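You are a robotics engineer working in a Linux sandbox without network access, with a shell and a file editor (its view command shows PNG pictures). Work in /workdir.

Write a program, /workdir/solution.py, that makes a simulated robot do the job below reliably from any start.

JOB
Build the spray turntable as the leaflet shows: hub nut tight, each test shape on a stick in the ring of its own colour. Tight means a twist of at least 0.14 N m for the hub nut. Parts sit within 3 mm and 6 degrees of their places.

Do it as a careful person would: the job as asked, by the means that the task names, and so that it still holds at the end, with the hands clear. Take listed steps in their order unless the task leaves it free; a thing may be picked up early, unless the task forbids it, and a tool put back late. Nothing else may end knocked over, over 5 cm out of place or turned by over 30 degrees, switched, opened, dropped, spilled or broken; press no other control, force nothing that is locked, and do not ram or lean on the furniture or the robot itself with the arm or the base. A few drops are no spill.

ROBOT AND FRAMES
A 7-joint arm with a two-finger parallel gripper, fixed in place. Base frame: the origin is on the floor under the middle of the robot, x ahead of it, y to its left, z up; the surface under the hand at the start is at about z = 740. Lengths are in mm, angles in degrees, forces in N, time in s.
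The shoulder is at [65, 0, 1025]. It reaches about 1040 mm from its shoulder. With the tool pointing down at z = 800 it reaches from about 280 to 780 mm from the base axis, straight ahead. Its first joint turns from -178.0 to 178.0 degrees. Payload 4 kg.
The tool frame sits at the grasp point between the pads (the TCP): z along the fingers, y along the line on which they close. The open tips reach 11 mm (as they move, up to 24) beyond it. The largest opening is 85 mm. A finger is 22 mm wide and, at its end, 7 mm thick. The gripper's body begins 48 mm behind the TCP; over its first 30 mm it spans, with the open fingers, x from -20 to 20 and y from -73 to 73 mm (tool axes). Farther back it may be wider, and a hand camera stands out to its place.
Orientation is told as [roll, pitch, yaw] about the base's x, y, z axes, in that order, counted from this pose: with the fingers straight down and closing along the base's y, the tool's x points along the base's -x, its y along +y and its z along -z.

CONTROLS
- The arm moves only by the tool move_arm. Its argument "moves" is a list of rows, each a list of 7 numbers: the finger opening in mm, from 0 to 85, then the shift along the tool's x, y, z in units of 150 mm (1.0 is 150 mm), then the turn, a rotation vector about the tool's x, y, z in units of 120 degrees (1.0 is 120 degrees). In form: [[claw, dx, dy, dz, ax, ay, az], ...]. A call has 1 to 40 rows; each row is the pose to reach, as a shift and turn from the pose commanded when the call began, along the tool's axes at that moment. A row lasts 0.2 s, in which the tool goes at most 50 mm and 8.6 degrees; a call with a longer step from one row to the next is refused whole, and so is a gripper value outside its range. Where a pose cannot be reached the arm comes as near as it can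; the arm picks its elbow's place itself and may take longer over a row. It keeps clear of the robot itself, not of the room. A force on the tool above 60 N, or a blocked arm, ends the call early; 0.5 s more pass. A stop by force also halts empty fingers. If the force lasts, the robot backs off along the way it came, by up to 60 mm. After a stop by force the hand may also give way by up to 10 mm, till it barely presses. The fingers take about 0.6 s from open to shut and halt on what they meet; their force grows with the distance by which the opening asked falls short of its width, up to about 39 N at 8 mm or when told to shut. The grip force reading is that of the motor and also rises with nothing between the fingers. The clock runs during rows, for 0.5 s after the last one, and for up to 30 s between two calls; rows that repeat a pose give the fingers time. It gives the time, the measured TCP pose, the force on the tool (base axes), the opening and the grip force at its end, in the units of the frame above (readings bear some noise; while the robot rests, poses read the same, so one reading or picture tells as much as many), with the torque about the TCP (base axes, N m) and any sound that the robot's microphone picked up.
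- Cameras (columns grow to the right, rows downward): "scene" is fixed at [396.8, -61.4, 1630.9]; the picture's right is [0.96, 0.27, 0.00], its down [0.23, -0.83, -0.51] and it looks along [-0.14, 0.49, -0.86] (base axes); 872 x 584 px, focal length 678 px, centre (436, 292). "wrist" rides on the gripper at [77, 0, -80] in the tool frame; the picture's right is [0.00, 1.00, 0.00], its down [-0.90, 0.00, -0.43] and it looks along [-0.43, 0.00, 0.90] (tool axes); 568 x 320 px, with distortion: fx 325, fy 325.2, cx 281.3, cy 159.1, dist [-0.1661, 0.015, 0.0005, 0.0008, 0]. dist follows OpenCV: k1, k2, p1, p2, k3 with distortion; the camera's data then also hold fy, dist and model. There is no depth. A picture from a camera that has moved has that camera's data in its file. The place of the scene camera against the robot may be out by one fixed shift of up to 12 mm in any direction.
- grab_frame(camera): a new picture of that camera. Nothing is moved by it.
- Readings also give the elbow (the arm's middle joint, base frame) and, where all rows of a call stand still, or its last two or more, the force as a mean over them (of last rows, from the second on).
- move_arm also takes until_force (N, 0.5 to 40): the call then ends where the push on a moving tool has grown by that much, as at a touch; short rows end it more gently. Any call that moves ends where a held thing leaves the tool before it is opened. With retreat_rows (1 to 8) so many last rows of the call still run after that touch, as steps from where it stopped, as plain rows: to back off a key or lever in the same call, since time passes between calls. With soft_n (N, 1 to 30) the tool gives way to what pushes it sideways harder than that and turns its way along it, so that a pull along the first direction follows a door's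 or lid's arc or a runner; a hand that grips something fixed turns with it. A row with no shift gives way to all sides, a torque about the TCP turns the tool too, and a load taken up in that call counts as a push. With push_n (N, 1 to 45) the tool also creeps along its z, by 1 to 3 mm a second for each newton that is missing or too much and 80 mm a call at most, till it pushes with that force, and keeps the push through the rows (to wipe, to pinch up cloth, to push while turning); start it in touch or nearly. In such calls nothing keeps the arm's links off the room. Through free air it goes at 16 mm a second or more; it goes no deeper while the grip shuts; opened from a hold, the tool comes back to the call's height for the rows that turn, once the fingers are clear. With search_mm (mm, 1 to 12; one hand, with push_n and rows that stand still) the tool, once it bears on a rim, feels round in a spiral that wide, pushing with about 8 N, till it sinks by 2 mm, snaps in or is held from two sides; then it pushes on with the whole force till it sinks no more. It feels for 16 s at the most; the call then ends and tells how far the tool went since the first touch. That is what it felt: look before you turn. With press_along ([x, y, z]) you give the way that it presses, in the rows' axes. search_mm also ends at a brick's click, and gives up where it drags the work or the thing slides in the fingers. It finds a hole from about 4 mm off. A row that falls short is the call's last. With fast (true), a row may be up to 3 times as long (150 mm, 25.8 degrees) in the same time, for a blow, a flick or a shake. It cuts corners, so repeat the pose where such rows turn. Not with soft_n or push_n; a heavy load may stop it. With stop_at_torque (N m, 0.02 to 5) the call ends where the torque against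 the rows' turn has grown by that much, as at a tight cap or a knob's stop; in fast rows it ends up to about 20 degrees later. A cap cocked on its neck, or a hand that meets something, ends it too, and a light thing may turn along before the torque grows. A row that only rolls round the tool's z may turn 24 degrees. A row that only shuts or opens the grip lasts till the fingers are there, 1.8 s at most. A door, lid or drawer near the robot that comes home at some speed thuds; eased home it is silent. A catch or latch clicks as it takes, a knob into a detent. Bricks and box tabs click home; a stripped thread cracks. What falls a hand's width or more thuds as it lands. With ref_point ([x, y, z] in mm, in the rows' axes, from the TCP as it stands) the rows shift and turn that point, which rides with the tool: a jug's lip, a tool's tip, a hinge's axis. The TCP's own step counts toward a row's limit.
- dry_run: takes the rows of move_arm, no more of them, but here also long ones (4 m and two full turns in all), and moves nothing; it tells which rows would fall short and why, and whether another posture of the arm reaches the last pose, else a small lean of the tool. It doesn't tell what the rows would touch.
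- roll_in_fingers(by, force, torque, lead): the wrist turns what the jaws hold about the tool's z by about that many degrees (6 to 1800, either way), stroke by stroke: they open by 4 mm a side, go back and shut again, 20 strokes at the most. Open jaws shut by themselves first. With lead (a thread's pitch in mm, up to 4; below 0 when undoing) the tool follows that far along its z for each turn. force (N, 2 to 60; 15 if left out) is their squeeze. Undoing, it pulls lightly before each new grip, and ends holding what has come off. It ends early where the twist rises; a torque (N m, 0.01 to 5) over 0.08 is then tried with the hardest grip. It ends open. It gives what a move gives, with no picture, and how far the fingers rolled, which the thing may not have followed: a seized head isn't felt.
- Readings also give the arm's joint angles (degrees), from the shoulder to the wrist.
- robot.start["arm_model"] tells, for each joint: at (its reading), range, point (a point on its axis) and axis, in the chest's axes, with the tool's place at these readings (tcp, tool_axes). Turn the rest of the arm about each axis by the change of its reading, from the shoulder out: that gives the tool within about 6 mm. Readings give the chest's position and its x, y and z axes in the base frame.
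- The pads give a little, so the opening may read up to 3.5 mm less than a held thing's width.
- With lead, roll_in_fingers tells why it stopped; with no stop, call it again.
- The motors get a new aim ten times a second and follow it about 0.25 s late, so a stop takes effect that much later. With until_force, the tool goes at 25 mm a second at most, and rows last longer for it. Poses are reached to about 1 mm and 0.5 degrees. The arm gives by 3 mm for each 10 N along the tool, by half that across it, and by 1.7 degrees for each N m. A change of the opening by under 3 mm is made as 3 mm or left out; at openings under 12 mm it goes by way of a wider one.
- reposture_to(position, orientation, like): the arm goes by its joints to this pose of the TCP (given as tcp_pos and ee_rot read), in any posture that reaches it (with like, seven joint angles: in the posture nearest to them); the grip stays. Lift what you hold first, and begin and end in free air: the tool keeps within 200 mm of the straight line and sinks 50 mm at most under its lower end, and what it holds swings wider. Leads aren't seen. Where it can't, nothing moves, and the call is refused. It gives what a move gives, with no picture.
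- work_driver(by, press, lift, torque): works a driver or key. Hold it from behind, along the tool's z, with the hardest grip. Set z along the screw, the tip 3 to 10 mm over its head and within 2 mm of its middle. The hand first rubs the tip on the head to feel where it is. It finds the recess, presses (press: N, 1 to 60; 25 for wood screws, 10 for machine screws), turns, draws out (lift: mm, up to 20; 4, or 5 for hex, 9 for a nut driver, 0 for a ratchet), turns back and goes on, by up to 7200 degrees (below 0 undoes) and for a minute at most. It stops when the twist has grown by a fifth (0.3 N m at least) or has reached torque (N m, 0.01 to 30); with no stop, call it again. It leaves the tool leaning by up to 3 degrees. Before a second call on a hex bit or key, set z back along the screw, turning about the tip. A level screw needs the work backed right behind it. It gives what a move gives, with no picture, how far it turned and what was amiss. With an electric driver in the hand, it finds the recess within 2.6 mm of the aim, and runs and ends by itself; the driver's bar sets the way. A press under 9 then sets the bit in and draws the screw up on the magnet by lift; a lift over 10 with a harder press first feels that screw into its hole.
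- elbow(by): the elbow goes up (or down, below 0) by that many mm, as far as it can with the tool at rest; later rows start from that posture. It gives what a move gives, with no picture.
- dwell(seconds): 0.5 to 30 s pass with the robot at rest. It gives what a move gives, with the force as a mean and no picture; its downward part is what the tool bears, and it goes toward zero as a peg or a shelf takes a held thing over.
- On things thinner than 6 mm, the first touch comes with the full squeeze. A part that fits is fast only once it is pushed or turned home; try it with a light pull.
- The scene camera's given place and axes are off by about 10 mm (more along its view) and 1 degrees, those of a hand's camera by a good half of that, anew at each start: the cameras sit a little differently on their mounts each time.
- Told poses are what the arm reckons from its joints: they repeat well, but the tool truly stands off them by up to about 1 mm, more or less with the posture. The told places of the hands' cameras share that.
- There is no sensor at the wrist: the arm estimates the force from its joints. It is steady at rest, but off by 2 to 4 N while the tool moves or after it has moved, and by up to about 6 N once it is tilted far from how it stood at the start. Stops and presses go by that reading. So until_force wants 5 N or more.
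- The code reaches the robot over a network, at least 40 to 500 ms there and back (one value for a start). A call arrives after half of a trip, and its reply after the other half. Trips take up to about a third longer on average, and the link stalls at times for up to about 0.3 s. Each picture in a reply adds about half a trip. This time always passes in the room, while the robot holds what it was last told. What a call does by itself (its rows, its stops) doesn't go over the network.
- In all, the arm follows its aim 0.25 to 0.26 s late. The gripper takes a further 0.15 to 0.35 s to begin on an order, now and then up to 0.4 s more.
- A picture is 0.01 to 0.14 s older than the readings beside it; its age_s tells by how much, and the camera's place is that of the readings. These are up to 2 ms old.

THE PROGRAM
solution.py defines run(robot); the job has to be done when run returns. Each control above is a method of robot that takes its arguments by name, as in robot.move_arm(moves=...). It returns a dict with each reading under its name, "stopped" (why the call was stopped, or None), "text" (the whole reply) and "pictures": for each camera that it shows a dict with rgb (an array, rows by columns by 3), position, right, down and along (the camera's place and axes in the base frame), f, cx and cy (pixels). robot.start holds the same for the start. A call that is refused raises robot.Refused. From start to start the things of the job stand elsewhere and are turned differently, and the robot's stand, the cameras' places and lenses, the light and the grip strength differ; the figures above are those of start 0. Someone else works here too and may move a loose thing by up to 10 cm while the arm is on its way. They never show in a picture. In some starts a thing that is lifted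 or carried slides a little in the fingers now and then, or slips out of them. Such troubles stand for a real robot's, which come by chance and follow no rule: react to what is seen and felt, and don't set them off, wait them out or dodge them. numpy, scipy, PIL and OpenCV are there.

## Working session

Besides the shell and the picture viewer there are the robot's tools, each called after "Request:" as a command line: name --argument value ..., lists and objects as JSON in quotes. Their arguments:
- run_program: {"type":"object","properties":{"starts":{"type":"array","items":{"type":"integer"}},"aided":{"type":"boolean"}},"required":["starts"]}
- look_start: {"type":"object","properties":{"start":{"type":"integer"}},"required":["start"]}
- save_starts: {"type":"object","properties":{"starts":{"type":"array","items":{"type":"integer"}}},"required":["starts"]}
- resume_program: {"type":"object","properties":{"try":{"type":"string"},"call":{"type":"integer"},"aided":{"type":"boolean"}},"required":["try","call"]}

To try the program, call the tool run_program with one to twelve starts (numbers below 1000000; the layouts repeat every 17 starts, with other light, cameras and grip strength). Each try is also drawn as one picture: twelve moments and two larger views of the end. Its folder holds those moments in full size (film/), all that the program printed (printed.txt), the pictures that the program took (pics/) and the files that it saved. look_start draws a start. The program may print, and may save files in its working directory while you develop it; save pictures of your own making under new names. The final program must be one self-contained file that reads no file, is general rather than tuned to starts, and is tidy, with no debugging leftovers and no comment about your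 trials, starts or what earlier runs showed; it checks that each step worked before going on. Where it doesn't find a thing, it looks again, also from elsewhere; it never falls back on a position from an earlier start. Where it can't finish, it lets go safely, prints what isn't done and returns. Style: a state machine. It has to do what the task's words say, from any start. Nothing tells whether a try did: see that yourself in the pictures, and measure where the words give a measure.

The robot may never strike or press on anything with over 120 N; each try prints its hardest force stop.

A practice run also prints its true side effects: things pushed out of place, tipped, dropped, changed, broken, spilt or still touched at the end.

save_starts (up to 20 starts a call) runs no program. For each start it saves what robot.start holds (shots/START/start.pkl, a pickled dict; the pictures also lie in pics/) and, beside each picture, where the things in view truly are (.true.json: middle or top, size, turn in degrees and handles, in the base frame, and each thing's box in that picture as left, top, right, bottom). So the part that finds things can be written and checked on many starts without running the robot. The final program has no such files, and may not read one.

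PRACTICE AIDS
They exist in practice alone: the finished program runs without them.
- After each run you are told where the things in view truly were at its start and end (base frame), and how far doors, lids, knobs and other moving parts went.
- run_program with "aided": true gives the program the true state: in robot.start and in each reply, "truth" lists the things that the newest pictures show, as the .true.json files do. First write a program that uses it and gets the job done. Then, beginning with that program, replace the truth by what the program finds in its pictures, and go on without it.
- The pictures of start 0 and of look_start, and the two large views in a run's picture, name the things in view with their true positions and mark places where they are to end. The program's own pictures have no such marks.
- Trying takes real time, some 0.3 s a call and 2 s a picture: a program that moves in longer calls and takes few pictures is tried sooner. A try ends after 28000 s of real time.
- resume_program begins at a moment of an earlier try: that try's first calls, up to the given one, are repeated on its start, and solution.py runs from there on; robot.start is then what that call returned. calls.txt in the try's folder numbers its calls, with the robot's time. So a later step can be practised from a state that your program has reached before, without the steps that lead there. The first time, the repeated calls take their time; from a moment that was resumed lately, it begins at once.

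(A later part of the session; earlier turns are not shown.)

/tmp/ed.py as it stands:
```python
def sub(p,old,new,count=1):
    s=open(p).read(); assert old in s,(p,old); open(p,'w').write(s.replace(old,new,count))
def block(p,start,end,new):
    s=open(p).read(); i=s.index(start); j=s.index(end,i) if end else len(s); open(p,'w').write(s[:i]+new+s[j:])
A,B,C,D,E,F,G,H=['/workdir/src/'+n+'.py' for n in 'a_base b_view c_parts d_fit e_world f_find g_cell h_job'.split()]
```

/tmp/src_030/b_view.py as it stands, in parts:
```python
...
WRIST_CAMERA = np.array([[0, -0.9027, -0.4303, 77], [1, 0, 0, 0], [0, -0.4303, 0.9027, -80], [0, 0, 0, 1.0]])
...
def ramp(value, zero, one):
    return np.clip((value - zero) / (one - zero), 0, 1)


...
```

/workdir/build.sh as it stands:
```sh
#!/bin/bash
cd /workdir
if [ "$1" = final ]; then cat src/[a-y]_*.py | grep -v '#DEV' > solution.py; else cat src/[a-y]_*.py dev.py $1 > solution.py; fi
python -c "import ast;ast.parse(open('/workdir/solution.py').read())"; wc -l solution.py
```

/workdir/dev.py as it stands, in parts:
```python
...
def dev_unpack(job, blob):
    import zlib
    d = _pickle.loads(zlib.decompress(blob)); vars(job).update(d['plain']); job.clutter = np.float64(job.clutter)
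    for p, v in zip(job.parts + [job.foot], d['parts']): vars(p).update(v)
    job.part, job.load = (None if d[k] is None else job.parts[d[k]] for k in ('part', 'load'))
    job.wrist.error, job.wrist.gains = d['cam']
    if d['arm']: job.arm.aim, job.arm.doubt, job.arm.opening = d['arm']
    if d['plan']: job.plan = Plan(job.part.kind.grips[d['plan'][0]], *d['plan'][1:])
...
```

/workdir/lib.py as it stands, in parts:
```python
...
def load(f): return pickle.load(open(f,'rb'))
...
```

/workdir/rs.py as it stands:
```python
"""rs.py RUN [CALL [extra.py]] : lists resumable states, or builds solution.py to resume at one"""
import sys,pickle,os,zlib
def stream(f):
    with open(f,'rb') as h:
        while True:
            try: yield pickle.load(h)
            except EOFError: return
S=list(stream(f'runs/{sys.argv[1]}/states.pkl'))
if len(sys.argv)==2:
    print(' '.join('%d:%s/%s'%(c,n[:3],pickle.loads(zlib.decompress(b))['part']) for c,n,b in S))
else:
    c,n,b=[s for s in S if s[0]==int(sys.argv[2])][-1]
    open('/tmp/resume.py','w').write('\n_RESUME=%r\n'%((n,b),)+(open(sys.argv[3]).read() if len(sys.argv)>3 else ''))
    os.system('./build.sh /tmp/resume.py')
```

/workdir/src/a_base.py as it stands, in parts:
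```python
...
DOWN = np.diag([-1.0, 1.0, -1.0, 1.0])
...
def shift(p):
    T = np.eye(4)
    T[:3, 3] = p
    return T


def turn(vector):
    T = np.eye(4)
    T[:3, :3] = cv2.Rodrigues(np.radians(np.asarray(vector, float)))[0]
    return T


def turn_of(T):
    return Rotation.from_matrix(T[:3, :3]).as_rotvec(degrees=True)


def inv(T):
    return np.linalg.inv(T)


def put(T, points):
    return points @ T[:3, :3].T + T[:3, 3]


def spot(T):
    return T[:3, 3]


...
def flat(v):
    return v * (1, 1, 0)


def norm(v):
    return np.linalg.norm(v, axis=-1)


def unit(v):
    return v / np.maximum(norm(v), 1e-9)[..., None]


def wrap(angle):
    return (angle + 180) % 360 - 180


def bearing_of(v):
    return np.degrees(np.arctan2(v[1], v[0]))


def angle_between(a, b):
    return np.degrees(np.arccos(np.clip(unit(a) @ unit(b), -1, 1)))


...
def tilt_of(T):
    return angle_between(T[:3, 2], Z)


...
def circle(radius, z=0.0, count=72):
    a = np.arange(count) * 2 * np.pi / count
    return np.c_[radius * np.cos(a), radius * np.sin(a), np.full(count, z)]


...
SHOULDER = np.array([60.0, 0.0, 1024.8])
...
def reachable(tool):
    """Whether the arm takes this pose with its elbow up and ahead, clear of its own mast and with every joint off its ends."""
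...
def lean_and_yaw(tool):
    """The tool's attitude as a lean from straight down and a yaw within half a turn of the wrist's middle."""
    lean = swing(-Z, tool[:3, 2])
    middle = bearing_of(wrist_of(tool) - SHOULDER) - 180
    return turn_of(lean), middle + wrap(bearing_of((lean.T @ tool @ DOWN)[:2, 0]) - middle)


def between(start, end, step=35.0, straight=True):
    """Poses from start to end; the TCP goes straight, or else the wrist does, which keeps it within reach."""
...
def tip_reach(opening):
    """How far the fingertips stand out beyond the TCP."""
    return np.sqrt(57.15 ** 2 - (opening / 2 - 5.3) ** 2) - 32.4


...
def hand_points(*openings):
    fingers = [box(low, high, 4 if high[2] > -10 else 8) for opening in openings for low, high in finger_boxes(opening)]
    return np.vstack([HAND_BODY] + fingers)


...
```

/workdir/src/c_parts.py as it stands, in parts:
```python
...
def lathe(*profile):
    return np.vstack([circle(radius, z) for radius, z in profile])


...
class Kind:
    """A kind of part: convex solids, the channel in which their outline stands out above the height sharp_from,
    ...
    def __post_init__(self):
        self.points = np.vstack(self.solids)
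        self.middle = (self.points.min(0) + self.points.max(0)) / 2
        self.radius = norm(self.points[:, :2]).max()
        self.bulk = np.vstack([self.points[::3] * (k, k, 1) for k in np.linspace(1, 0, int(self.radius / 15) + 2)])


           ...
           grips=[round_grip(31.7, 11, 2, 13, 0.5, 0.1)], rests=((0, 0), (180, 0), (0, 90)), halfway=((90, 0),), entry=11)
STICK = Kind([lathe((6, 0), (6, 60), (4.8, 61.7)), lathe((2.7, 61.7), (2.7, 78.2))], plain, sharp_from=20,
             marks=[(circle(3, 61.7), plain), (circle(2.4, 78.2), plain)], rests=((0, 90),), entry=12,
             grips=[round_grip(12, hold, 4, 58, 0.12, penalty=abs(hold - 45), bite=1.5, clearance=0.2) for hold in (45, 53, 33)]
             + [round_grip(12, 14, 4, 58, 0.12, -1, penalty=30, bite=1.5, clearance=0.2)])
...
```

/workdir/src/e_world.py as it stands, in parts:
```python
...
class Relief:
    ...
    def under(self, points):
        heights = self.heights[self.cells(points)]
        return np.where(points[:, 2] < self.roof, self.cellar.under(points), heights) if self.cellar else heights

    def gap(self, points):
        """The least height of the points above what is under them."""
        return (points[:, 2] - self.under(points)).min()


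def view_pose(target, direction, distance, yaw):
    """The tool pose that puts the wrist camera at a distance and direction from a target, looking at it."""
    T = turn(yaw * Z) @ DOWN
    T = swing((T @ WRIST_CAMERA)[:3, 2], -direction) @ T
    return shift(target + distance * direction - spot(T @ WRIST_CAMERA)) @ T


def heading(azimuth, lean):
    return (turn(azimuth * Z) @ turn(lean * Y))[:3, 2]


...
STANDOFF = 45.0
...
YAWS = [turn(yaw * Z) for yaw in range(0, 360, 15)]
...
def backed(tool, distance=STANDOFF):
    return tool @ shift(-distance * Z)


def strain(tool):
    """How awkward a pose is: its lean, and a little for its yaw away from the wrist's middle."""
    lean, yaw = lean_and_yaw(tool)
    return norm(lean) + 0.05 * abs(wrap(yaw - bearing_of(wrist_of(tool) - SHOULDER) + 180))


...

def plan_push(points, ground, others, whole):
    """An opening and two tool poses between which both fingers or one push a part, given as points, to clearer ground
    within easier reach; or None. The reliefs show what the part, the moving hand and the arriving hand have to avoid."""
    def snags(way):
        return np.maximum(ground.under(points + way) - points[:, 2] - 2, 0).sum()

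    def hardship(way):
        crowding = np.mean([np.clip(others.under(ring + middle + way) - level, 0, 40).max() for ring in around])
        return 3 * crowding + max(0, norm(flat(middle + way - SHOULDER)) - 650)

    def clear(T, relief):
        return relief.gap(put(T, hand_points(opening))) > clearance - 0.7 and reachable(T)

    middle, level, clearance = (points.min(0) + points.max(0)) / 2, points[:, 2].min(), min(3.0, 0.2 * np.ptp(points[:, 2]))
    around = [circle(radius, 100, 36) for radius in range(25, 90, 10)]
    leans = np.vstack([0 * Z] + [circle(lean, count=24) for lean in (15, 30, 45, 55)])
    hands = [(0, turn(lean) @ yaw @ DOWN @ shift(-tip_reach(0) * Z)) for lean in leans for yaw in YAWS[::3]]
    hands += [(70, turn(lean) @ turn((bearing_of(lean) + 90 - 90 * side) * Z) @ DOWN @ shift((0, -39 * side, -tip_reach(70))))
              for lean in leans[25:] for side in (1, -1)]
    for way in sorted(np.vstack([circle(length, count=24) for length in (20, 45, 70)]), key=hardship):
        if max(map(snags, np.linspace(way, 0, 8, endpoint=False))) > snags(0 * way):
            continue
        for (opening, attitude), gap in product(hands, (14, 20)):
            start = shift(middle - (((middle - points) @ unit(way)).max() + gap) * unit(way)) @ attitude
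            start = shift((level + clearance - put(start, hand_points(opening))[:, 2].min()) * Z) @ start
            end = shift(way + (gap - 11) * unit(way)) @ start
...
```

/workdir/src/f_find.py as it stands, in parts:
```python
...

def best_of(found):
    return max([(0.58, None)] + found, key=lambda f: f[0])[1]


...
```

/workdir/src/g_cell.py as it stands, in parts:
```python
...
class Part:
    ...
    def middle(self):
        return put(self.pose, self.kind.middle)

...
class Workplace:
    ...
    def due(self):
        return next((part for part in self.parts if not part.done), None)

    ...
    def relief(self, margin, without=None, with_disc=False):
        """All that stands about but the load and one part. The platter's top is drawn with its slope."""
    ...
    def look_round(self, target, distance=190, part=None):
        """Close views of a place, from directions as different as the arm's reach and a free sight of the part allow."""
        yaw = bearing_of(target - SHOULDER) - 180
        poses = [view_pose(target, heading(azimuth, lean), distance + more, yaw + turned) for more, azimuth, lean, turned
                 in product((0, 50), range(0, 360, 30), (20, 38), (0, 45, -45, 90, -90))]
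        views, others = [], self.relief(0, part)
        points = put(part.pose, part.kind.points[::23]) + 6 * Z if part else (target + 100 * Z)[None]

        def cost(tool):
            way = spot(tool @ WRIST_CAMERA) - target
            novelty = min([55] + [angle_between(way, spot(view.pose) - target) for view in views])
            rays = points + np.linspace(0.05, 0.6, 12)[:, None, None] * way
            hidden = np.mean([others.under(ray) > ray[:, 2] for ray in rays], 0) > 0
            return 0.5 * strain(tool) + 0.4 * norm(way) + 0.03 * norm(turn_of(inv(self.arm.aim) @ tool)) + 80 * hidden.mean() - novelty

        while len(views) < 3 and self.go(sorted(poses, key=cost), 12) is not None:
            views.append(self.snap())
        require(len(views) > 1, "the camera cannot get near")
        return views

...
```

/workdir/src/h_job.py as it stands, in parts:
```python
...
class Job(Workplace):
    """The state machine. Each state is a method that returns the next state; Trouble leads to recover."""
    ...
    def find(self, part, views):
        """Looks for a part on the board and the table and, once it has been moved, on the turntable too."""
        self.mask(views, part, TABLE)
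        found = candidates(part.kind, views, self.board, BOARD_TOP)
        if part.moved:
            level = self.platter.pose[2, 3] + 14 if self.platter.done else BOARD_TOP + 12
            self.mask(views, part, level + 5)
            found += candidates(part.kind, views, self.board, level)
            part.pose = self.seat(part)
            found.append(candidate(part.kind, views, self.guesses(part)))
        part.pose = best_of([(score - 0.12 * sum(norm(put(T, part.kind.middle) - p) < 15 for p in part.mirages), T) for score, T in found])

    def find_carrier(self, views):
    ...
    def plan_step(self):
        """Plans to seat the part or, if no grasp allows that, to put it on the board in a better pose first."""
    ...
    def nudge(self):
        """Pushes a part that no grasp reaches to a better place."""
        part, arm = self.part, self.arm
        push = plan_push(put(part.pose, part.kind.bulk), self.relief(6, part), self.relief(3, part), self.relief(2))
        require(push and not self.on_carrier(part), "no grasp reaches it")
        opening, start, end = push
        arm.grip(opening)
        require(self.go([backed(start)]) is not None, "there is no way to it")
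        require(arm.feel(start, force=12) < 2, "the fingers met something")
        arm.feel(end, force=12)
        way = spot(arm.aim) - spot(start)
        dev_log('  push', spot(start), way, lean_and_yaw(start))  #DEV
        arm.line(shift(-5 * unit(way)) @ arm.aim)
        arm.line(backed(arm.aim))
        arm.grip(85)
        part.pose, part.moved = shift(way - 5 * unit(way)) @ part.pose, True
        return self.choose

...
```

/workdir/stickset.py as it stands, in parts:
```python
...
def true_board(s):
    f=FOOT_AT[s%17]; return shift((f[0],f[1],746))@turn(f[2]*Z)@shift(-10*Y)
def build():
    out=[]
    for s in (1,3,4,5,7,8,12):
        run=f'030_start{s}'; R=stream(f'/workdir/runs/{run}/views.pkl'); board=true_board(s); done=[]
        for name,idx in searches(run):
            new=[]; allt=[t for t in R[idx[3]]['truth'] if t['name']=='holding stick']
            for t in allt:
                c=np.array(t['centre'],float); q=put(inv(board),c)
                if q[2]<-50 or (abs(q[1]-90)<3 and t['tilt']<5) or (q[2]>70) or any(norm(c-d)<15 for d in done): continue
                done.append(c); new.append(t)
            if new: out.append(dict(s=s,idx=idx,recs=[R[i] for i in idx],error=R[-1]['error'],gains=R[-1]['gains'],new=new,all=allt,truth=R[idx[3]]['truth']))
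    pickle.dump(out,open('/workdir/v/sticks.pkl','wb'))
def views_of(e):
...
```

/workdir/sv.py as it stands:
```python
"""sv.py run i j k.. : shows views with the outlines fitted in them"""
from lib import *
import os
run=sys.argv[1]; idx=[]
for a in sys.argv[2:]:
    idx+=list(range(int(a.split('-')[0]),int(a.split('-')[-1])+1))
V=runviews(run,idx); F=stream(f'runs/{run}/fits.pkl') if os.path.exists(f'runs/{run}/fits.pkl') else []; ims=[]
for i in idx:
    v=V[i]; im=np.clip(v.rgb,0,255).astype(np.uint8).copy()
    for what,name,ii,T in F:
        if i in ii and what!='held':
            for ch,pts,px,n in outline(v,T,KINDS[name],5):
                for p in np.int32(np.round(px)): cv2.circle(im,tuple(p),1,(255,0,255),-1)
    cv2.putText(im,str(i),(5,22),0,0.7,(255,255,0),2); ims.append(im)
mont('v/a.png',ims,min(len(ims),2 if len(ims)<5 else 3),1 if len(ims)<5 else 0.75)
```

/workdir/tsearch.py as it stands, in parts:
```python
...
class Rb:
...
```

```bash
cd /workdir; python sv.py 032_start14 12-14 27-29
```

```text
(no output)
```

View /workdir/v/a.png

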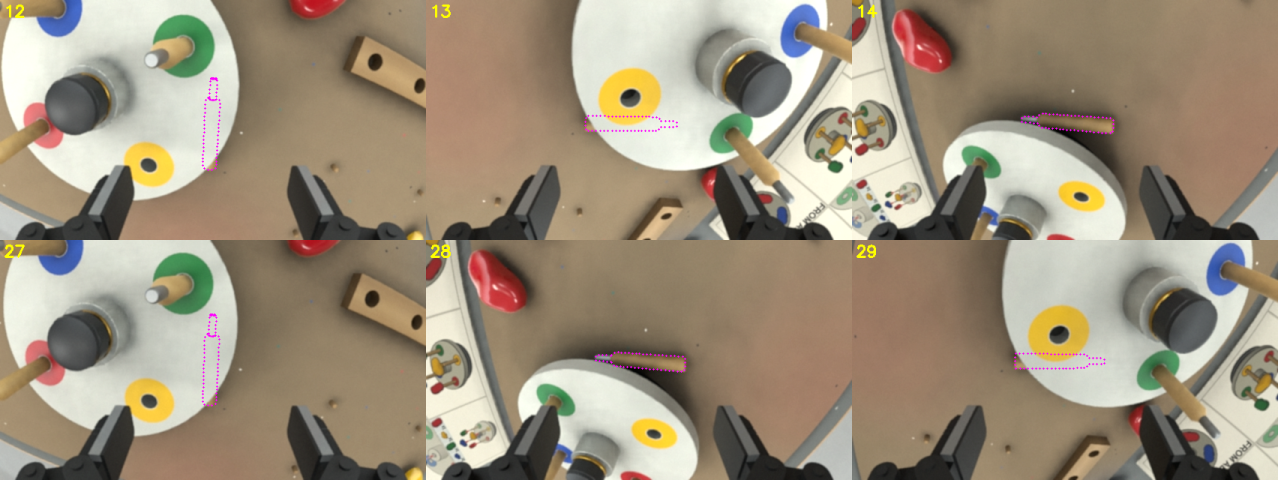

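```bash
cd /workdir; cat > t10.py <<'E'
from tsearch import *
S=stream('/workdir/runs/032_start14/states.pkl')
blob=[b for c,n,b in S if n=='choose'][0]
job=Job(Rb()); dev_unpack(job,blob); part=job.part=job.sticks['yellow']
target=part.middle(); print(target, tilt_of(part.pose), bearing_of(part.pose[:2,2]))
yaw=bearing_of(target-SHOULDER)-180; others=job.relief(0,part); wide=job.relief(12); hp=hand_points(85.0)
points = put(part.pose, part.kind.points[::23]) + 6 * Z
for az in range(0,360,30):
  for lean in (20,38):
    way=190*heading(az,lean); rays = points + np.linspace(0.05, 0.6, 12)[:, None, None] * way
    hidden = np.mean([others.under(ray) > ray[:, 2] for ray in rays], 0) > 0
    P=[view_pose(target,heading(az,lean),190,yaw+t) for t in (0,45,-45,90,-90)]
    print(az,lean,'%.2f'%hidden.mean(),[(int(reachable(T)),int(wide.gap(put(T,hp))),int(strain(T))) for T in P])
E
OMP_NUM_THREADS=1 timeout 550 python t10.py
```

```text
[300.3 471.7 750.7] 94.65894698876869 62.32982365241749
0 20 0.75 [(1, 45, 22), (1, 46, 38), (1, 31, 10), (1, 33, 49), (1, -37, 15)]
0 38 0.75 [(1, 48, 30), (1, 25, 50), (1, 0, 16), (1, -1, 66), (1, -27, 21)]
30 20 0.75 [(1, 45, 13), (1, 45, 29), (1, -6, 9), (1, 24, 44), (1, -48, 25)]
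30 38 0.75 [(1, 26, 19), (1, 39, 38), (1, -39, 15), (0, -11, 58), (1, -59, 32)]
60 20 0.75 [(1, 39, 5), (1, 45, 20), (1, -16, 18), (1, 15, 36), (1, -52, 34)]
60 38 0.88 [(1, -5, 12), (1, 46, 26), (1, -26, 24), (0, 0, 46), (0, -52, 44)]
90 20 0.75 [(1, 32, 11), (1, 43, 10), (1, -26, 28), (1, 17, 27), (1, -37, 42)]
90 38 1.00 [(1, -20, 17), (1, 17, 16), (1, -43, 36), (0, 1, 34), (0, -83, 55)]
120 20 0.75 [(1, 22, 20), (1, 36, 9), (1, -37, 37), (1, -20, 17), (1, -44, 48)]
120 38 1.00 [(1, -34, 28), (1, 4, 15), (1, -71, 48), (1, -49, 23), (1, -86, 65)]
150 20 0.75 [(1, 12, 30), (1, 28, 18), (1, -42, 44), (1, -20, 10), (1, -31, 51)]
150 38 0.94 [(1, -7, 40), (1, 16, 24), (1, -79, 59), (1, -34, 16), (1, -59, 69)]
180 20 0.75 [(0, 6, 38), (0, 24, 28), (1, -21, 48), (1, 20, 15), (1, -21, 50)]
180 38 0.75 [(0, -17, 51), (0, 43, 36), (1, -50, 66), (1, 40, 21), (0, -43, 67)]
210 20 0.75 [(0, 6, 43), (0, 51, 37), (0, 17, 49), (1, 43, 26), (0, -10, 45)]
210 38 0.75 [(0, -15, 60), (0, 27, 49), (0, 0, 67), (0, 49, 33), (0, -16, 60)]
240 20 0.75 [(0, 13, 45), (0, 48, 44), (0, 27, 45), (1, 43, 35), (0, 13, 37)]
240 38 0.75 [(0, 31, 63), (0, 20, 60), (0, 19, 62), (1, 35, 46), (1, 31, 49)]
270 20 0.75 [(0, 23, 44), (0, 51, 48), (0, 37, 38), (0, 44, 43), (1, 44, 28)]
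270 38 0.75 [(0, 16, 61), (0, 25, 66), (0, 25, 51), (1, 22, 58), (0, 48, 36)]
300 20 0.75 [(0, 32, 39), (1, 53, 48), (0, 44, 30), (1, 49, 49), (1, 17, 17)]
300 38 0.75 [(0, 21, 54), (1, 22, 67), (0, 39, 38), (0, 21, 66), (1, 45, 23)]
330 20 0.75 [(1, 41, 31), (1, 48, 45), (1, 45, 20), (1, 55, 51), (1, -28, 10)]
330 38 0.75 [(1, 31, 42), (1, 20, 61), (1, 47, 26), (1, 18, 69), (1, 35, 16)]
```

```bash
cd /workdir; cat > t10.py <<'E'
from tsearch import *
S=stream('/workdir/runs/032_start14/states.pkl')
blob=[b for c,n,b in S if n=='choose'][0]
job=Job(Rb()); dev_unpack(job,blob); part=job.part=job.sticks['yellow']
target=part.middle(); print(target, tilt_of(part.pose), bearing_of(part.pose[:2,2]))
yaw=bearing_of(target-SHOULDER)-180; others=job.relief(0,part); wide=job.relief(12); hp=hand_points(85.0)
ends=part.kind.points[[f(part.kind.points[:,k]) for k in range(3) for f in (np.argmin,np.argmax)]]
print(others.roof)
points = put(part.pose, np.linspace(part.kind.points[::23],part.kind.middle,4).reshape(-1,3))
for az in range(0,360,30):
  out=[]
  for lean in (20,38,52):
    way=190*heading(az,lean); rays = points + np.linspace(0.05, 0.6, 23)[:, None, None] * way
    hidden = np.mean([others.under(ray) > ray[:, 2] for ray in rays], 0) > 0
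    P=[view_pose(target,heading(az,lean),190,yaw+t) for t in (0,45,-45,90,-90)]
    out.append('%d %.2f %s'%(lean,hidden.mean(),[int(strain(T)) for T in P if reachable(T) and wide.gap(put(T,hp))>12]))
  print(az,out)
E
OMP_NUM_THREADS=1 timeout 550 python t10.py
```

```text
[300.3 471.7 750.7] 94.65894698876869 62.32982365241749
769.6023674564686
0 ['20 0.84 [22, 38, 10, 49]', '38 0.48 [30, 50]', '52 0.05 [40, 29]']
30 ['20 0.89 [13, 29, 44]', '38 0.89 [19, 38]', '52 0.86 [48]']
60 ['20 0.94 [5, 20, 36]', '38 1.00 [26]', '52 1.00 []']
90 ['20 0.95 [11, 10, 27]', '38 1.00 [16]', '52 1.00 []']
120 ['20 0.95 [20, 9]', '38 1.00 []', '52 1.00 []']
150 ['20 0.94 [30, 18]', '38 1.00 [24]', '52 1.00 []']
180 ['20 0.91 [15]', '38 0.94 [21]', '52 0.94 []']
210 ['20 0.88 [26]', '38 0.88 []', '52 0.84 []']
240 ['20 0.84 [35]', '38 0.81 [46, 49]', '52 0.56 []']
270 ['20 0.81 [28]', '38 0.52 [58]', '52 0.12 []']
300 ['20 0.81 [48, 49, 17]', '38 0.23 [67, 23]', '52 0.02 [34]']
330 ['20 0.81 [31, 45, 20, 51]', '38 0.22 [42, 61, 26, 69, 16]', '52 0.00 [36, 30]']
```

```bash
cd /workdir; cat > /tmp/e.py <<'E'
exec(open('/tmp/ed.py').read())
block(G,'''        poses = [view_pose(target, heading(azimuth, lean), distance + more''','''        while len(views) < 3''','''        poses = [view_pose(target, heading(azimuth, lean), distance + more, yaw + turned) for more, azimuth, lean, turned
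                 in product((0, 50), range(0, 360, 30), (20, 38, 52), (0, 45, -45, 90, -90))]
        views, others, points = [], self.relief(0, part), (target + 100 * Z)[None]
        if part:
            points = put(part.pose, np.vstack(np.linspace(part.kind.points[::len(part.kind.points) // 14], part.kind.middle, 4)))

        def cost(tool):
            way = spot(tool @ WRIST_CAMERA) - target
            novelty = min([55] + [angle_between(way, spot(view.pose) - target) for view in views])
            rays = points + np.linspace(0.05, 0.6, 23)[:, None, None] * way
            hidden = (others.under(np.vstack(rays)).reshape(rays.shape[:2]) > rays[..., 2]).any(0).mean()
            travel, slant = norm(turn_of(inv(self.arm.aim) @ tool)), ramp(angle_between(way, Z), 40, 50)
            return 0.5 * strain(tool) + 0.4 * norm(way) + 0.03 * travel + 25 * slant + 120 * hidden - novelty

''')
sub(F,'''def best_of(found):
    return max([(0.58, None)] + found, key=lambda f: f[0])[1]
''','''def best_of(found, doubt=lambda T: 0):
    """The best of the poses that the views bear out, or None."""
    return max(((score - doubt(T), T) for score, T in found if score > 0.58), key=lambda f: f[0], default=(0, None))[1]
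''')
sub(H,'''        part.pose = best_of([(score - 0.12 * sum(norm(put(T, part.kind.middle) - p) < 15 for p in part.mirages), T) for score, T in found])
''','''        part.pose = best_of(found, lambda T: 0.12 * sum(norm(put(T, part.kind.middle) - p) < 15 for p in part.mirages))
''')
E
python /tmp/e.py; cat > /tmp/stop.py <<'E'

_choose0 = Job.choose
def _choose(self):
    nxt = _choose0(self)
    return self.finish if self.due() is not None and self.parts.index(self.due()) > _LAST or (self.part and self.part.tries > 7) else nxt
_choose.__name__ = 'choose'
Job.choose = _choose
E
(cat /tmp/stop.py; echo "_LAST = 7") > /tmp/x.py; python rs.py 031_start14 266 /tmp/x.py; rm -rf runs/032_start14/pics
```

```text
1808 solution.py
```

Request:
resume_program --try "031_start14" --call 266 --aided true

```text
start 14: the program ran to its end; ended at 1427 s after 174 calls; force stops 0; side effects: none; picture: runs/033_start14/film.png
truly, at the start (base frame, mm): thrust bearing middle [114.0, 513.0, 752.0], turned -165.0 degrees; platter middle [110.0, 712.0, 764.0], turned -43.0 degrees; washer middle [-4.0, 612.0, 755.0], turned -45.0 degrees; holding stick middle [442.0, 460.0, 785.0], turned -45.0 degrees; test shape middle [427.0, 530.0, 763.0], turned 12.0 degrees; holding stick middle [481.0, 421.0, 785.0], turned -45.0 degrees; test shape middle [449.0, 199.0, 763.0], turned -112.0 degrees; holding stick middle [520.0, 382.0, 785.0], turned -45.0 degrees; test shape middle [594.0, 246.0, 757.0], turned -154.0 degrees; holding stick middle [559.0, 343.0, 785.0], turned -45.0 degrees; test shape middle [583.0, 458.0, 757.0], turned 82.0 degrees; hub nut middle [-97.0, 655.0, 754.0], turned -45.0 degrees; ink middle [660.0, 243.0, 777.0], turned -45.0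 degrees; thinner middle [713.0, 197.0, 777.0], turned -45.0 degrees; fixative middle [734.0, 267.0, 777.0], turned -45.0 degrees; folded white t-shirt middle [716.0, -5.0, 771.0], turned -44.0 degrees
truly, at the end (base frame, mm): platter middle [253.0, 536.0, 793.0], turned -46.0 degrees; washer middle [254.0, 536.0, 814.0], turned 67.0 degrees; holding stick middle [314.0, 535.0, 820.0], turned -34.0 degrees; test shape middle [427.0, 530.0, 763.0], turned 12.0 degrees; holding stick middle [254.0, 598.0, 817.0], turned -15.0 degrees; test shape middle [449.0, 199.0, 763.0], turned -112.0 degrees; holding stick middle [190.0, 538.0, 815.0], turned -16.0 degrees; test shape middle [594.0, 246.0, 757.0], turned -154.0 degrees; holding stick middle [301.0, 468.0, 752.0], turned 149.0 degrees; test shape middle [583.0, 458.0, 757.0], turned 82.0 degrees; hub nut middle [253.0, 536.0, 824.0], turned -68.0 degrees; turntable board middle [246.0, 529.0, 750.0], turned -45.0 degrees
truly, parts that move: brown carton right top flap turns from 90 (shut) to 0 (open) degrees: -0 at the start, -0 to -0 on the way, -0 at the end; brown carton right wall turns from 90 (shut) to 0 (open) degrees: 2 at the start, 2 to 2 on the way, 2 at the end; brown carton right bottom flap turns from 90 (shut) to 0 (open) degrees: -0 at the start, -0 to -0 on the way, -0 at the end
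Not done: stick for the yellow ring, green shape, blue shape, red shape, yellow shape
```

```bash
cd /workdir; grep -v "still\|elbow" runs/033_start14/log.txt | head -50 | cut -c1-220; cat runs/033_start14/printed.txt | head
```

```text
[842] SEARCH stick for the yellow ring  (view 0)
  stock cam [ -0.3  -1.2 -13.7   0.4   0.3  -0. ] foot [253.2 536.7 745.8] leaflet [ 10.9 197.9  -5.8] missing []
[913] CHOOSE stick for the yellow ring  (view 12)
[913] EXAMINE stick for the yellow ring  (view 12)
  measure stick for the yellow ring [300.5 468.3 751.9] tilt 89.5 yaw -30.0 0.68 0.62 0.70 err [-0.5  0.3 -0.1] tilt 90 yaw 149.0
[960] PLAN_STEP stick for the yellow ring  (view 15)
[960] NUDGE stick for the yellow ring  (view 15)
  push [307.4 475.9 790.1] [ 18.9 -70.5   0. ] (array([39. , 22.5,  0. ]), np.float64(-149.99999999999997))
[982] CHOOSE stick for the yellow ring  (view 15)
[982] EXAMINE stick for the yellow ring  (view 15)
  measure stick for the yellow ring [318.2 402.7 749. ] tilt 90.0 yaw 60.2 0.00 0.00 0.00 err [ 17.2 -65.3  -3. ] tilt 90 yaw 149.0
[1004] SEARCH stick for the yellow ring  (view 18)
  stock cam [ -0.3  -1.2 -13.7   0.4   0.3  -0. ] foot [253.4 536.5 745.8] leaflet [ 10.8 198.1  -5.8] missing []
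[1071] CHOOSE stick for the yellow ring  (view 30)
[1071] EXAMINE stick for the yellow ring  (view 30)
  measure stick for the yellow ring [300.7 468.5 751.8] tilt 90.0 yaw -30.0 0.69 0.66 0.65 err [-0.3  0.5 -0.2] tilt 90 yaw 149.0
[1119] PLAN_STEP stick for the yellow ring  (view 33)
[1119] NUDGE stick for the yellow ring  (view 33)
  push [307.5 476.3 790.1] [ 18.9 -70.5   0. ] (array([39. , 22.5,  0. ]), np.float64(-149.99999999999997))
[1141] CHOOSE stick for the yellow ring  (view 33)
[1141] EXAMINE stick for the yellow ring  (view 33)
  measure stick for the yellow ring [310.7 388.4 751.8] tilt 90.1 yaw -27.3 0.00 0.00 0.00 err [  9.7 -79.6  -0.2] tilt 90 yaw 149.0
[1163] SEARCH stick for the yellow ring  (view 36)
  stock cam [ -0.3  -1.2 -13.7   0.4   0.3  -0. ] foot [253.3 536.5 745.8] leaflet [ 10.8 198.   -5.8] missing []
[1234] CHOOSE stick for the yellow ring  (view 48)
[1234] EXAMINE stick for the yellow ring  (view 48)
  measure stick for the yellow ring [301.2 468.4 752.1] tilt 89.8 yaw -30.3 0.51 0.86 0.64 err [0.2 0.4 0.1] tilt 90 yaw 149.0
[1283] PLAN_STEP stick for the yellow ring  (view 51)
[1283] NUDGE stick for the yellow ring  (view 51)
  push [326.3 499.8 790.1] [ 18.9 -70.5   0. ] (array([11.6, 43.5,  0. ]), np.float64(-285.0))
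[1306] CHOOSE stick for the yellow ring  (view 51)
[1306] EXAMINE stick for the yellow ring  (view 51)
  measure stick for the yellow ring [318.8 402.7 749. ] tilt 90.0 yaw -108.2 0.00 0.00 0.00 err [ 17.8 -65.3  -3. ] tilt 90 yaw 149.0
[1323] SEARCH stick for the yellow ring  (view 54)
  stock cam [ -0.3  -1.2 -13.7   0.4   0.3  -0. ] foot [253.3 536.8 745.8] leaflet [ 11.  197.9  -5.8] missing []
[1393] CHOOSE stick for the yellow ring  (view 66)
[1393] FINISH stick for the yellow ring  (view 66)
real 545 s
Not done: stick for the yellow ring, green shape, blue shape, red shape, yellow shape
```

```bash
cd /workdir; rm -rf runs/033_start14/pics; sed -i 's/shift((0, -39 \* side, -tip_reach(70)))/shift((0, 39 * side, -tip_reach(70)))/' src/e_world.py; cat > t10.py <<'E'
from tsearch import *
def push(job,part):
    t0=time.time(); p=plan_push(put(part.pose, part.kind.bulk), job.relief(6, part), job.relief(3, part), job.relief(2))
    if not p: return None
    H=put(p[1],hand_points(p[0])); low=H[H[:,2]<H[:,2].min()+0.5].mean(0)
    return (p[0],low-part.middle(), spot(p[2])-spot(p[1]), lean_and_yaw(p[1])[0]),'%.0fs'%(time.time()-t0)
S=stream('/workdir/runs/031_start14/states.pkl')
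blob=[b for c,n,b in S if n=='search'][1]
job=Job(Rb()); dev_unpack(job,blob); part=job.part=job.sticks['yellow']; f=spot(job.foot.pose)+6*Z
for cen,yaw in [((300.5,468.3,752),60)]+[(f+r*heading(a,90),a+90+off) for a in (0,-60,-120,180,90) for r,off in ((76.5,0),(80,15))]:
    part.pose=shift(cen)@turn((yaw)*Z)@turn(90*Y)@shift(-STICK.middle)
    print(cen-f,yaw,'push',push(job,part))
E
OMP_NUM_THREADS=1 timeout 550 python t10.py
```

```text
[ 47.1 -68.2   0.2] 60 push ((70, array([-42.8, -27.6,  -3.6]), array([19.9, 11.5,  0. ]), array([39. , 22.5,  0. ])), '6s')
[76.5  0.   0. ] 90 push None
[80.  0.  0.] 105 push None
[ 38.2 -66.3   0. ] 30 push ((70, array([-39.4, -37.9,  -3.6]), array([19.9, 11.5,  0. ]), array([47.6, 27.5,  0. ])), '5s')
[ 40.  -69.3   0. ] 45 push ((70, array([-44.7, -29.2,  -3.6]), array([19.9, 11.5,  0. ]), array([39. , 22.5,  0. ])), '6s')
[-38.2 -66.3   0. ] -30 push None
[-40.  -69.3   0. ] -15 push ((70, array([-48. ,  27. ,  -3.6]), array([ 19.9, -11.5,   0. ]), array([ 11.6, -43.5,   0. ])), '8s')
[-76.5   0.    0. ] 270 push None
[-80.   0.   0.] 285 push ((70, array([-4. , 58.7, -3.6]), array([  0., -29.,   0.]), array([ 11.6, -43.5,   0. ])), '8s')
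[ 0.  76.5  0. ] 180 push None
[ 0. 80.  0.] 195 push None
```

```bash
cd /workdir; cat > t10.py <<'E'
from stickset import *
for e in load('v/sticks.pkl'):
    b=true_board(e['s'])
    for t in e['new']: print(e['s'],e['idx'][0],put(inv(b),np.array(t['centre'],float))-(0,10,0),t['tilt'],wrap(t['yaw']-bearing_of(b[:2,0])))
E
OMP_NUM_THREADS=1 python t10.py; for r in runs/03[01]_*; do echo $r $(grep -c "left the tool\|left the fingers" $r/log.txt) $(grep -c DROP $r/log.txt); done; for r in runs/0{26,31}_*; do grep -B3 "left the tool\|left the fingers" $r/log.txt | grep -A1 "CARRY\|PICK\|INSERT" | cut -c1-170; done
```

```text
1 171 [182.43  74.95  40.  ] 14 5.0
1 223 [153.44  68.59  14.  ] 108 150.0
1 223 [-37.48 120.92   6.  ] 90 20.0
1 240 [  41.01 -125.87    6.  ] 90 -129.0
1 268 [ -31.82 -140.71    6.  ] 90 -174.0
1 280 [-48.08   4.24  48.  ] 92 -71.0
1 305 [-45.25 -43.84  69.  ] 2 -62.0
1 305 [-32.53 -42.43  47.  ] 91 -176.0
1 305 [256.68  44.55   6.  ] 90 -73.0
3 156 [-142.13   50.2     6.  ] 90 160.0
3 208 [205.06  74.95  20.  ] 90 87.0
3 260 [104.65 -83.44   6.  ] 90 -64.0
3 272 [347.19  82.73  40.  ] 10 4.0
4 151 [111.  -3.  39.] 0 6.0
4 203 [118.  53.  39.] 0 18.0
4 255 [94. 47. 35.] 36 16.0
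4 255 [18. 31. 50.] 92 113.0
5 175 [-194.45  -14.85    6.  ] 90 2.0
5 227 [190.21   0.71   6.  ] 90 -20.0
5 275 [-241.12  -14.85    6.  ] 90 5.0
5 287 [35.36 22.63 50.  ] 89 -96.0
5 343 [-156.27   78.49    6.  ] 90 154.0
7 94 [101.82  83.44   6.  ] 90 80.0
7 124 [-219.2   -48.08    6.  ] 90 -167.0
7 168 [-90.51  29.7    6.  ] 90 -152.0
7 180 [171.12  35.36  39.  ] 0 9.0
7 232 [142.13  34.65   6.  ] 90 70.0
7 260 [134.35  12.73   6.  ] 90 -110.0
8 99 [182.43  76.37  40.  ] 11 2.0
8 151 [152.74  82.02  15.  ] 108 137.0
8 151 [-12.73  84.85  50.  ] 90 51.0
8 179 [106.07 -32.53   6.  ] 90 19.0
8 191 [ 16.26 184.55   0.  ] 90 -91.0
8 214 [ 26.16 -27.58  49.  ] 91 3.0
12 141 [-153.  -25.    6.] 90 146.0
12 193 [157.  38.  39.] 0 2.0
12 245 [172.  57.  40.] 0 18.0
12 297 [-177.  -36.    6.] 90 -34.0
12 297 [110.  37.   6.] 90 -99.0
12 297 [108.  53.   6.] 90 -104.0
12 297 [308.  79.  40.] 13 -14.0
runs/030_start1 10 9
runs/030_start10 0 0
runs/030_start12 8 8
runs/030_start3 11 9
runs/030_start4 8 8
runs/030_start5 8 8
runs/030_start7 11 8
runs/030_start8 8 8
runs/031_start1 0 0
runs/031_start10 0 0
runs/031_start13 0 0
runs/031_start14 1 0
runs/031_start2 0 0
runs/031_start6 0 0
runs/031_start7 0 0
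runs/031_start8 0 0
[131] CARRY thrust bearing  (view 20)
  STOP stopped in row 9: the held thing left the tool; the commanded pose is now the measured one orce: [-0.4, 1.5, 0.9]
[769] CARRY stick for the red ring  (view 74)
  STOP stopped in row 10: the held thing left the tool; the commanded pose is now the measured one .3]
[836] CARRY stick for the yellow ring  (view 75)
  STOP stopped in row 8: the held thing left the tool; the commanded pose is now the measured one ['joint angles: [44.0, 41.7, -8.2, 82.7, 7.7, 55.6, -5.3]'] to [250.2 47
```

```bash
cd /workdir; cat > /tmp/e.py <<'E'
exec(open('/tmp/ed.py').read())
block(E,'def plan_push',None,'''def pushing_hands():
    """Openings with attitudes that have the pushing tip at the origin: both fingers shut, or the lower one alone."""
    for lean in np.vstack([0 * Z] + [circle(angle, count=24) for angle in (15, 30, 45, 55)]):
        for yaw in YAWS[::3]:
            yield 0, turn(lean) @ yaw @ DOWN @ shift(-tip_reach(0) * Z)
        for side in (1, -1) if norm(lean) > 40 else ():
            yield 70, turn(lean) @ turn((bearing_of(lean) + 90 - 90 * side) * Z) @ DOWN @ shift((0, 39 * side, -tip_reach(70)))


def plan_push(kind, pose, ground, others, whole):
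    """An opening and two tool poses between which a part is pushed to clearer ground within easier reach, or None.
    A stick may also be swept round by one end. The reliefs show what the part, the moving hand and the arriving hand avoid."""
    def snags(lever, way):
        share = np.clip(1 - (lever + middle - points) @ lever / (2 * lever @ lever + 1e-6), 0, 1)
        return np.maximum(ground.under(points + share[:, None] * way) - points[:, 2] - 2, 0).sum()

    def hardship(push):
        place = middle + push[1] / (1 + push[0].any())
        crowding = np.mean([np.clip(others.under(place + circle(radius, 100)) - level, 0, 40).max() for radius in range(25, 90, 10)])
        return 3 * crowding + max(0, norm(flat(place - SHOULDER)) - 650)

    def clear(poses, relief):
        return all(relief.gap(put(T, hand_points(opening))) > clearance - 0.7 and reachable(T) for T in poses)

    points, middle = put(pose, kind.bulk), put(pose, kind.middle)
    level, clearance = points[:, 2].min(), min(2.0, 0.2 * np.ptp(points[:, 2]))
    levers = [flat(k * pose[:3, 2]) for k in ((0, -33, 33) if kind is STICK else (0,))]
    pushes = [(lever, way) for lever in levers for length in (30, 50, 70) for way in circle(length, count=24)
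              if abs(unit(lever) @ unit(way)) < 0.5]
    hands = [(opening, shift((level + clearance - put(T, hand_points(opening))[:, 2].min()) * Z) @ T) for opening, T in pushing_hands()]
    for lever, way in sorted(pushes, key=hardship):
        if max(snags(lever, k * way) for k in np.linspace(0.2, 1, 5)) > snags(lever, 0 * way):
            continue
        back = (middle + lever - points[norm(np.cross(points - middle - lever, unit(way))) < 15]) @ unit(way)
        for (opening, hand), gap in product(hands, (11, 15, 20)):
            start = shift(flat(middle + lever) - (back.max() + gap) * unit(way)) @ hand
            end = shift(way + (gap - 8) * unit(way)) @ start
            if (clear((backed(start, distance) for distance in (0, 15, 30, STANDOFF)), whole)
                    and clear(between(start, end, 8) + [backed(end, 20), backed(end)], others)):
                return opening, start, end
    return None
''')
sub(H,'plan_push(put(part.pose, part.kind.bulk), self.relief(6, part)','plan_push(part.kind, part.pose, self.relief(6, part)')
sub(C,'self.bulk = np.vstack([self.points[::3] * (k, k, 1) for k in np.linspace(1, 0, int(self.radius / 15) + 2)])',
      'self.bulk = np.vstack([self.points[::3] * (k, k, 1) for k in np.linspace(1, 0, int(self.radius / 15) + 2)])')
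sub(C,'STICK = Kind([lathe((6, 0), (6, 60), (4.8, 61.7))','STICK = Kind([lathe((6, 0), (6, 20), (6, 40), (6, 60), (4.8, 61.7))')
E
python /tmp/e.py; sed -i 's/plan_push(put(part.pose, part.kind.bulk),/plan_push(part.kind, part.pose,/' t10.py; cat >> t10.py <<'E'
S=stream('/workdir/runs/031_start6/states.pkl')
blob=[b for c,n,b in S if c==301][0]
job=Job(Rb()); dev_unpack(job,blob)
print(push(job,job.part))
E
OMP_NUM_THREADS=1 timeout 570 python t10.py
```

```text
1 171 [182.43  74.95  40.  ] 14 5.0
1 223 [153.44  68.59  14.  ] 108 150.0
1 223 [-37.48 120.92   6.  ] 90 20.0
1 240 [  41.01 -125.87    6.  ] 90 -129.0
1 268 [ -31.82 -140.71    6.  ] 90 -174.0
1 280 [-48.08   4.24  48.  ] 92 -71.0
1 305 [-45.25 -43.84  69.  ] 2 -62.0
1 305 [-32.53 -42.43  47.  ] 91 -176.0
1 305 [256.68  44.55   6.  ] 90 -73.0
3 156 [-142.13   50.2     6.  ] 90 160.0
3 208 [205.06  74.95  20.  ] 90 87.0
3 260 [104.65 -83.44   6.  ] 90 -64.0
3 272 [347.19  82.73  40.  ] 10 4.0
4 151 [111.  -3.  39.] 0 6.0
4 203 [118.  53.  39.] 0 18.0
4 255 [94. 47. 35.] 36 16.0
4 255 [18. 31. 50.] 92 113.0
5 175 [-194.45  -14.85    6.  ] 90 2.0
5 227 [190.21   0.71   6.  ] 90 -20.0
5 275 [-241.12  -14.85    6.  ] 90 5.0
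5 287 [35.36 22.63 50.  ] 89 -96.0
5 343 [-156.27   78.49    6.  ] 90 154.0
7 94 [101.82  83.44   6.  ] 90 80.0
7 124 [-219.2   -48.08    6.  ] 90 -167.0
7 168 [-90.51  29.7    6.  ] 90 -152.0
7 180 [171.12  35.36  39.  ] 0 9.0
7 232 [142.13  34.65   6.  ] 90 70.0
7 260 [134.35  12.73   6.  ] 90 -110.0
8 99 [182.43  76.37  40.  ] 11 2.0
8 151 [152.74  82.02  15.  ] 108 137.0
8 151 [-12.73  84.85  50.  ] 90 51.0
8 179 [106.07 -32.53   6.  ] 90 19.0
8 191 [ 16.26 184.55   0.  ] 90 -91.0
8 214 [ 26.16 -27.58  49.  ] 91 3.0
12 141 [-153.  -25.    6.] 90 146.0
12 193 [157.  38.  39.] 0 2.0
12 245 [172.  57.  40.] 0 18.0
12 297 [-177.  -36.    6.] 90 -34.0
12 297 [110.  37.   6.] 90 -99.0
12 297 [108.  53.   6.] 90 -104.0
12 297 [308.  79.  40.] 13 -14.0Traceback (most recent call last):
  File "/workdir/t10.py", line 7, in <module>
    job=Job(Rb()); dev_unpack(job,blob)
            ^^
NameError: name 'Rb' is not defined. Did you mean: 'b'?
```

```bash
cd /workdir; cat > tpush.py <<'E'
from tsearch import *
def push(job,part):
    t0=time.time(); p=plan_push(part.kind, part.pose, job.relief(6, part), job.relief(3, part), job.relief(2))
    if not p: return None,'%.0fs'%(time.time()-t0)
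    H=put(p[1],hand_points(p[0])); low=H[H[:,2]<H[:,2].min()+0.5].mean(0)
    return (p[0],low-part.middle(), spot(p[2])-spot(p[1]), lean_and_yaw(p[1])[0]),'%.0fs'%(time.time()-t0)
S=stream('/workdir/runs/031_start6/states.pkl')
blob=[b for c,n,b in S if c==301][0]
job=Job(Rb()); dev_unpack(job,blob)
print(push(job,job.part))
S=stream('/workdir/runs/031_start14/states.pkl')
blob=[b for c,n,b in S if n=='search'][1]
job=Job(Rb()); dev_unpack(job,blob); part=job.part=job.sticks['yellow']; f=spot(job.foot.pose)+6*Z
for cen,yaw in [((300.5,468.3,752),60)]+[(f+r*heading(a,90),a+90+off) for a in (0,-60,-120,180,90) for r,off in ((76.5,0),(83,23),(83,157),(97,0))]:
    part.pose=shift(cen)@turn((yaw)*Z)@turn(90*Y)@shift(-STICK.middle)
    print(cen-f,yaw,'grasp' if job.plan_step()==job.pick else ('push',push(job,part)),flush=True)
E
OMP_NUM_THREADS=1 timeout 570 python tpush.py
```

```text
((0, array([ 31.9,  47. , -14.6]), array([-58., -58.,   0.]), array([ -7.8, -29. ,   0. ])), '0s')
[ 47.1 -68.2   0.2] 60 ('push', ((70, array([-43.7, -28.1,  -4. ]), array([32. , 18.5,  0. ]), array([39. , 22.5,  0. ])), '6s'))
[76.5  0.   0. ] 90 ('push', (None, '18s'))
[83.  0.  0.] 113 ('push', (None, '17s'))
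[83.  0.  0.] 247 ('push', (None, '16s'))
[97.  0.  0.] 90 ('push', ((0, array([  9.5, -59.1,  -4. ]), array([ 0., 42.,  0.]), array([ 0., 30.,  0.])), '9s'))
[ 38.2 -66.3   0. ] 30 ('push', (None, '21s'))
[ 41.5 -71.9   0. ] 53 ('push', ((70, array([-45. , -28.8,  -4. ]), array([32. , 18.5,  0. ]), array([39. , 22.5,  0. ])), '8s'))
[ 41.5 -71.9   0. ] 187 ('push', ((70, array([-46.1, -24.6,  -4. ]), array([74.4, 19.9,  0. ]), array([47.6, 27.5,  0. ])), '6s'))
[ 48.5 -84.    0. ] 30 ('push', ((70, array([-56.1, -17.5,  -4. ]), array([79.2, 21.2,  0. ]), array([39. , 22.5,  0. ])), '6s'))
[-38.2 -66.3   0. ] -30 ('push', (None, '22s'))
[-41.5 -71.9   0. ] -7 ('push', ((70, array([-51.2,  12.4,  -4. ]), array([31.9, -8.5,  0. ]), array([ 11.6, -43.5,   0. ])), '12s'))
[-41.5 -71.9   0. ] 127 ('push', ((70, array([ 41.9, -46.4,  -4. ]), array([-23.3,  23.3,   0. ]), array([47.6, 27.5,  0. ])), '7s'))
[-48.5 -84.    0. ] -30 ('push', ((70, array([-26.3,  40.8,  -4. ]), array([ 36.5, -63.2,   0. ]), array([ 11.6, -43.5,   0. ])), '5s'))
[-76.5   0.    0. ] 270 ('push', (None, '24s'))
[-83.   0.   0.] 293 ('push', (None, '25s'))
[-83.   0.   0.] 427 ('push', (None, '24s'))
[-97.   0.   0.] 270 ('push', ((0, array([ -9.5, -50.1,  -4. ]), array([ 0., 73.,  0.]), array([ -0., -30.,   0.])), '13s'))
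[ 0.  76.5  0. ] 180 ('push', (None, '22s'))
[ 0. 83.  0.] 203 ('push', (None, '22s'))
[ 0. 83.  0.] 337 ('push', ((70, array([-56. ,  -0.4,  -4. ]), array([23.3, 23.3,  0. ]), array([ -0., -55.,   0.])), '7s'))
[ 0. 97.  0.] 180 ('push', ((70, array([-50.2,  13.4,  -4. ]), array([31.9, -8.5,  0. ]), array([-11.6, -43.5,   0. ])), '13s'))
```

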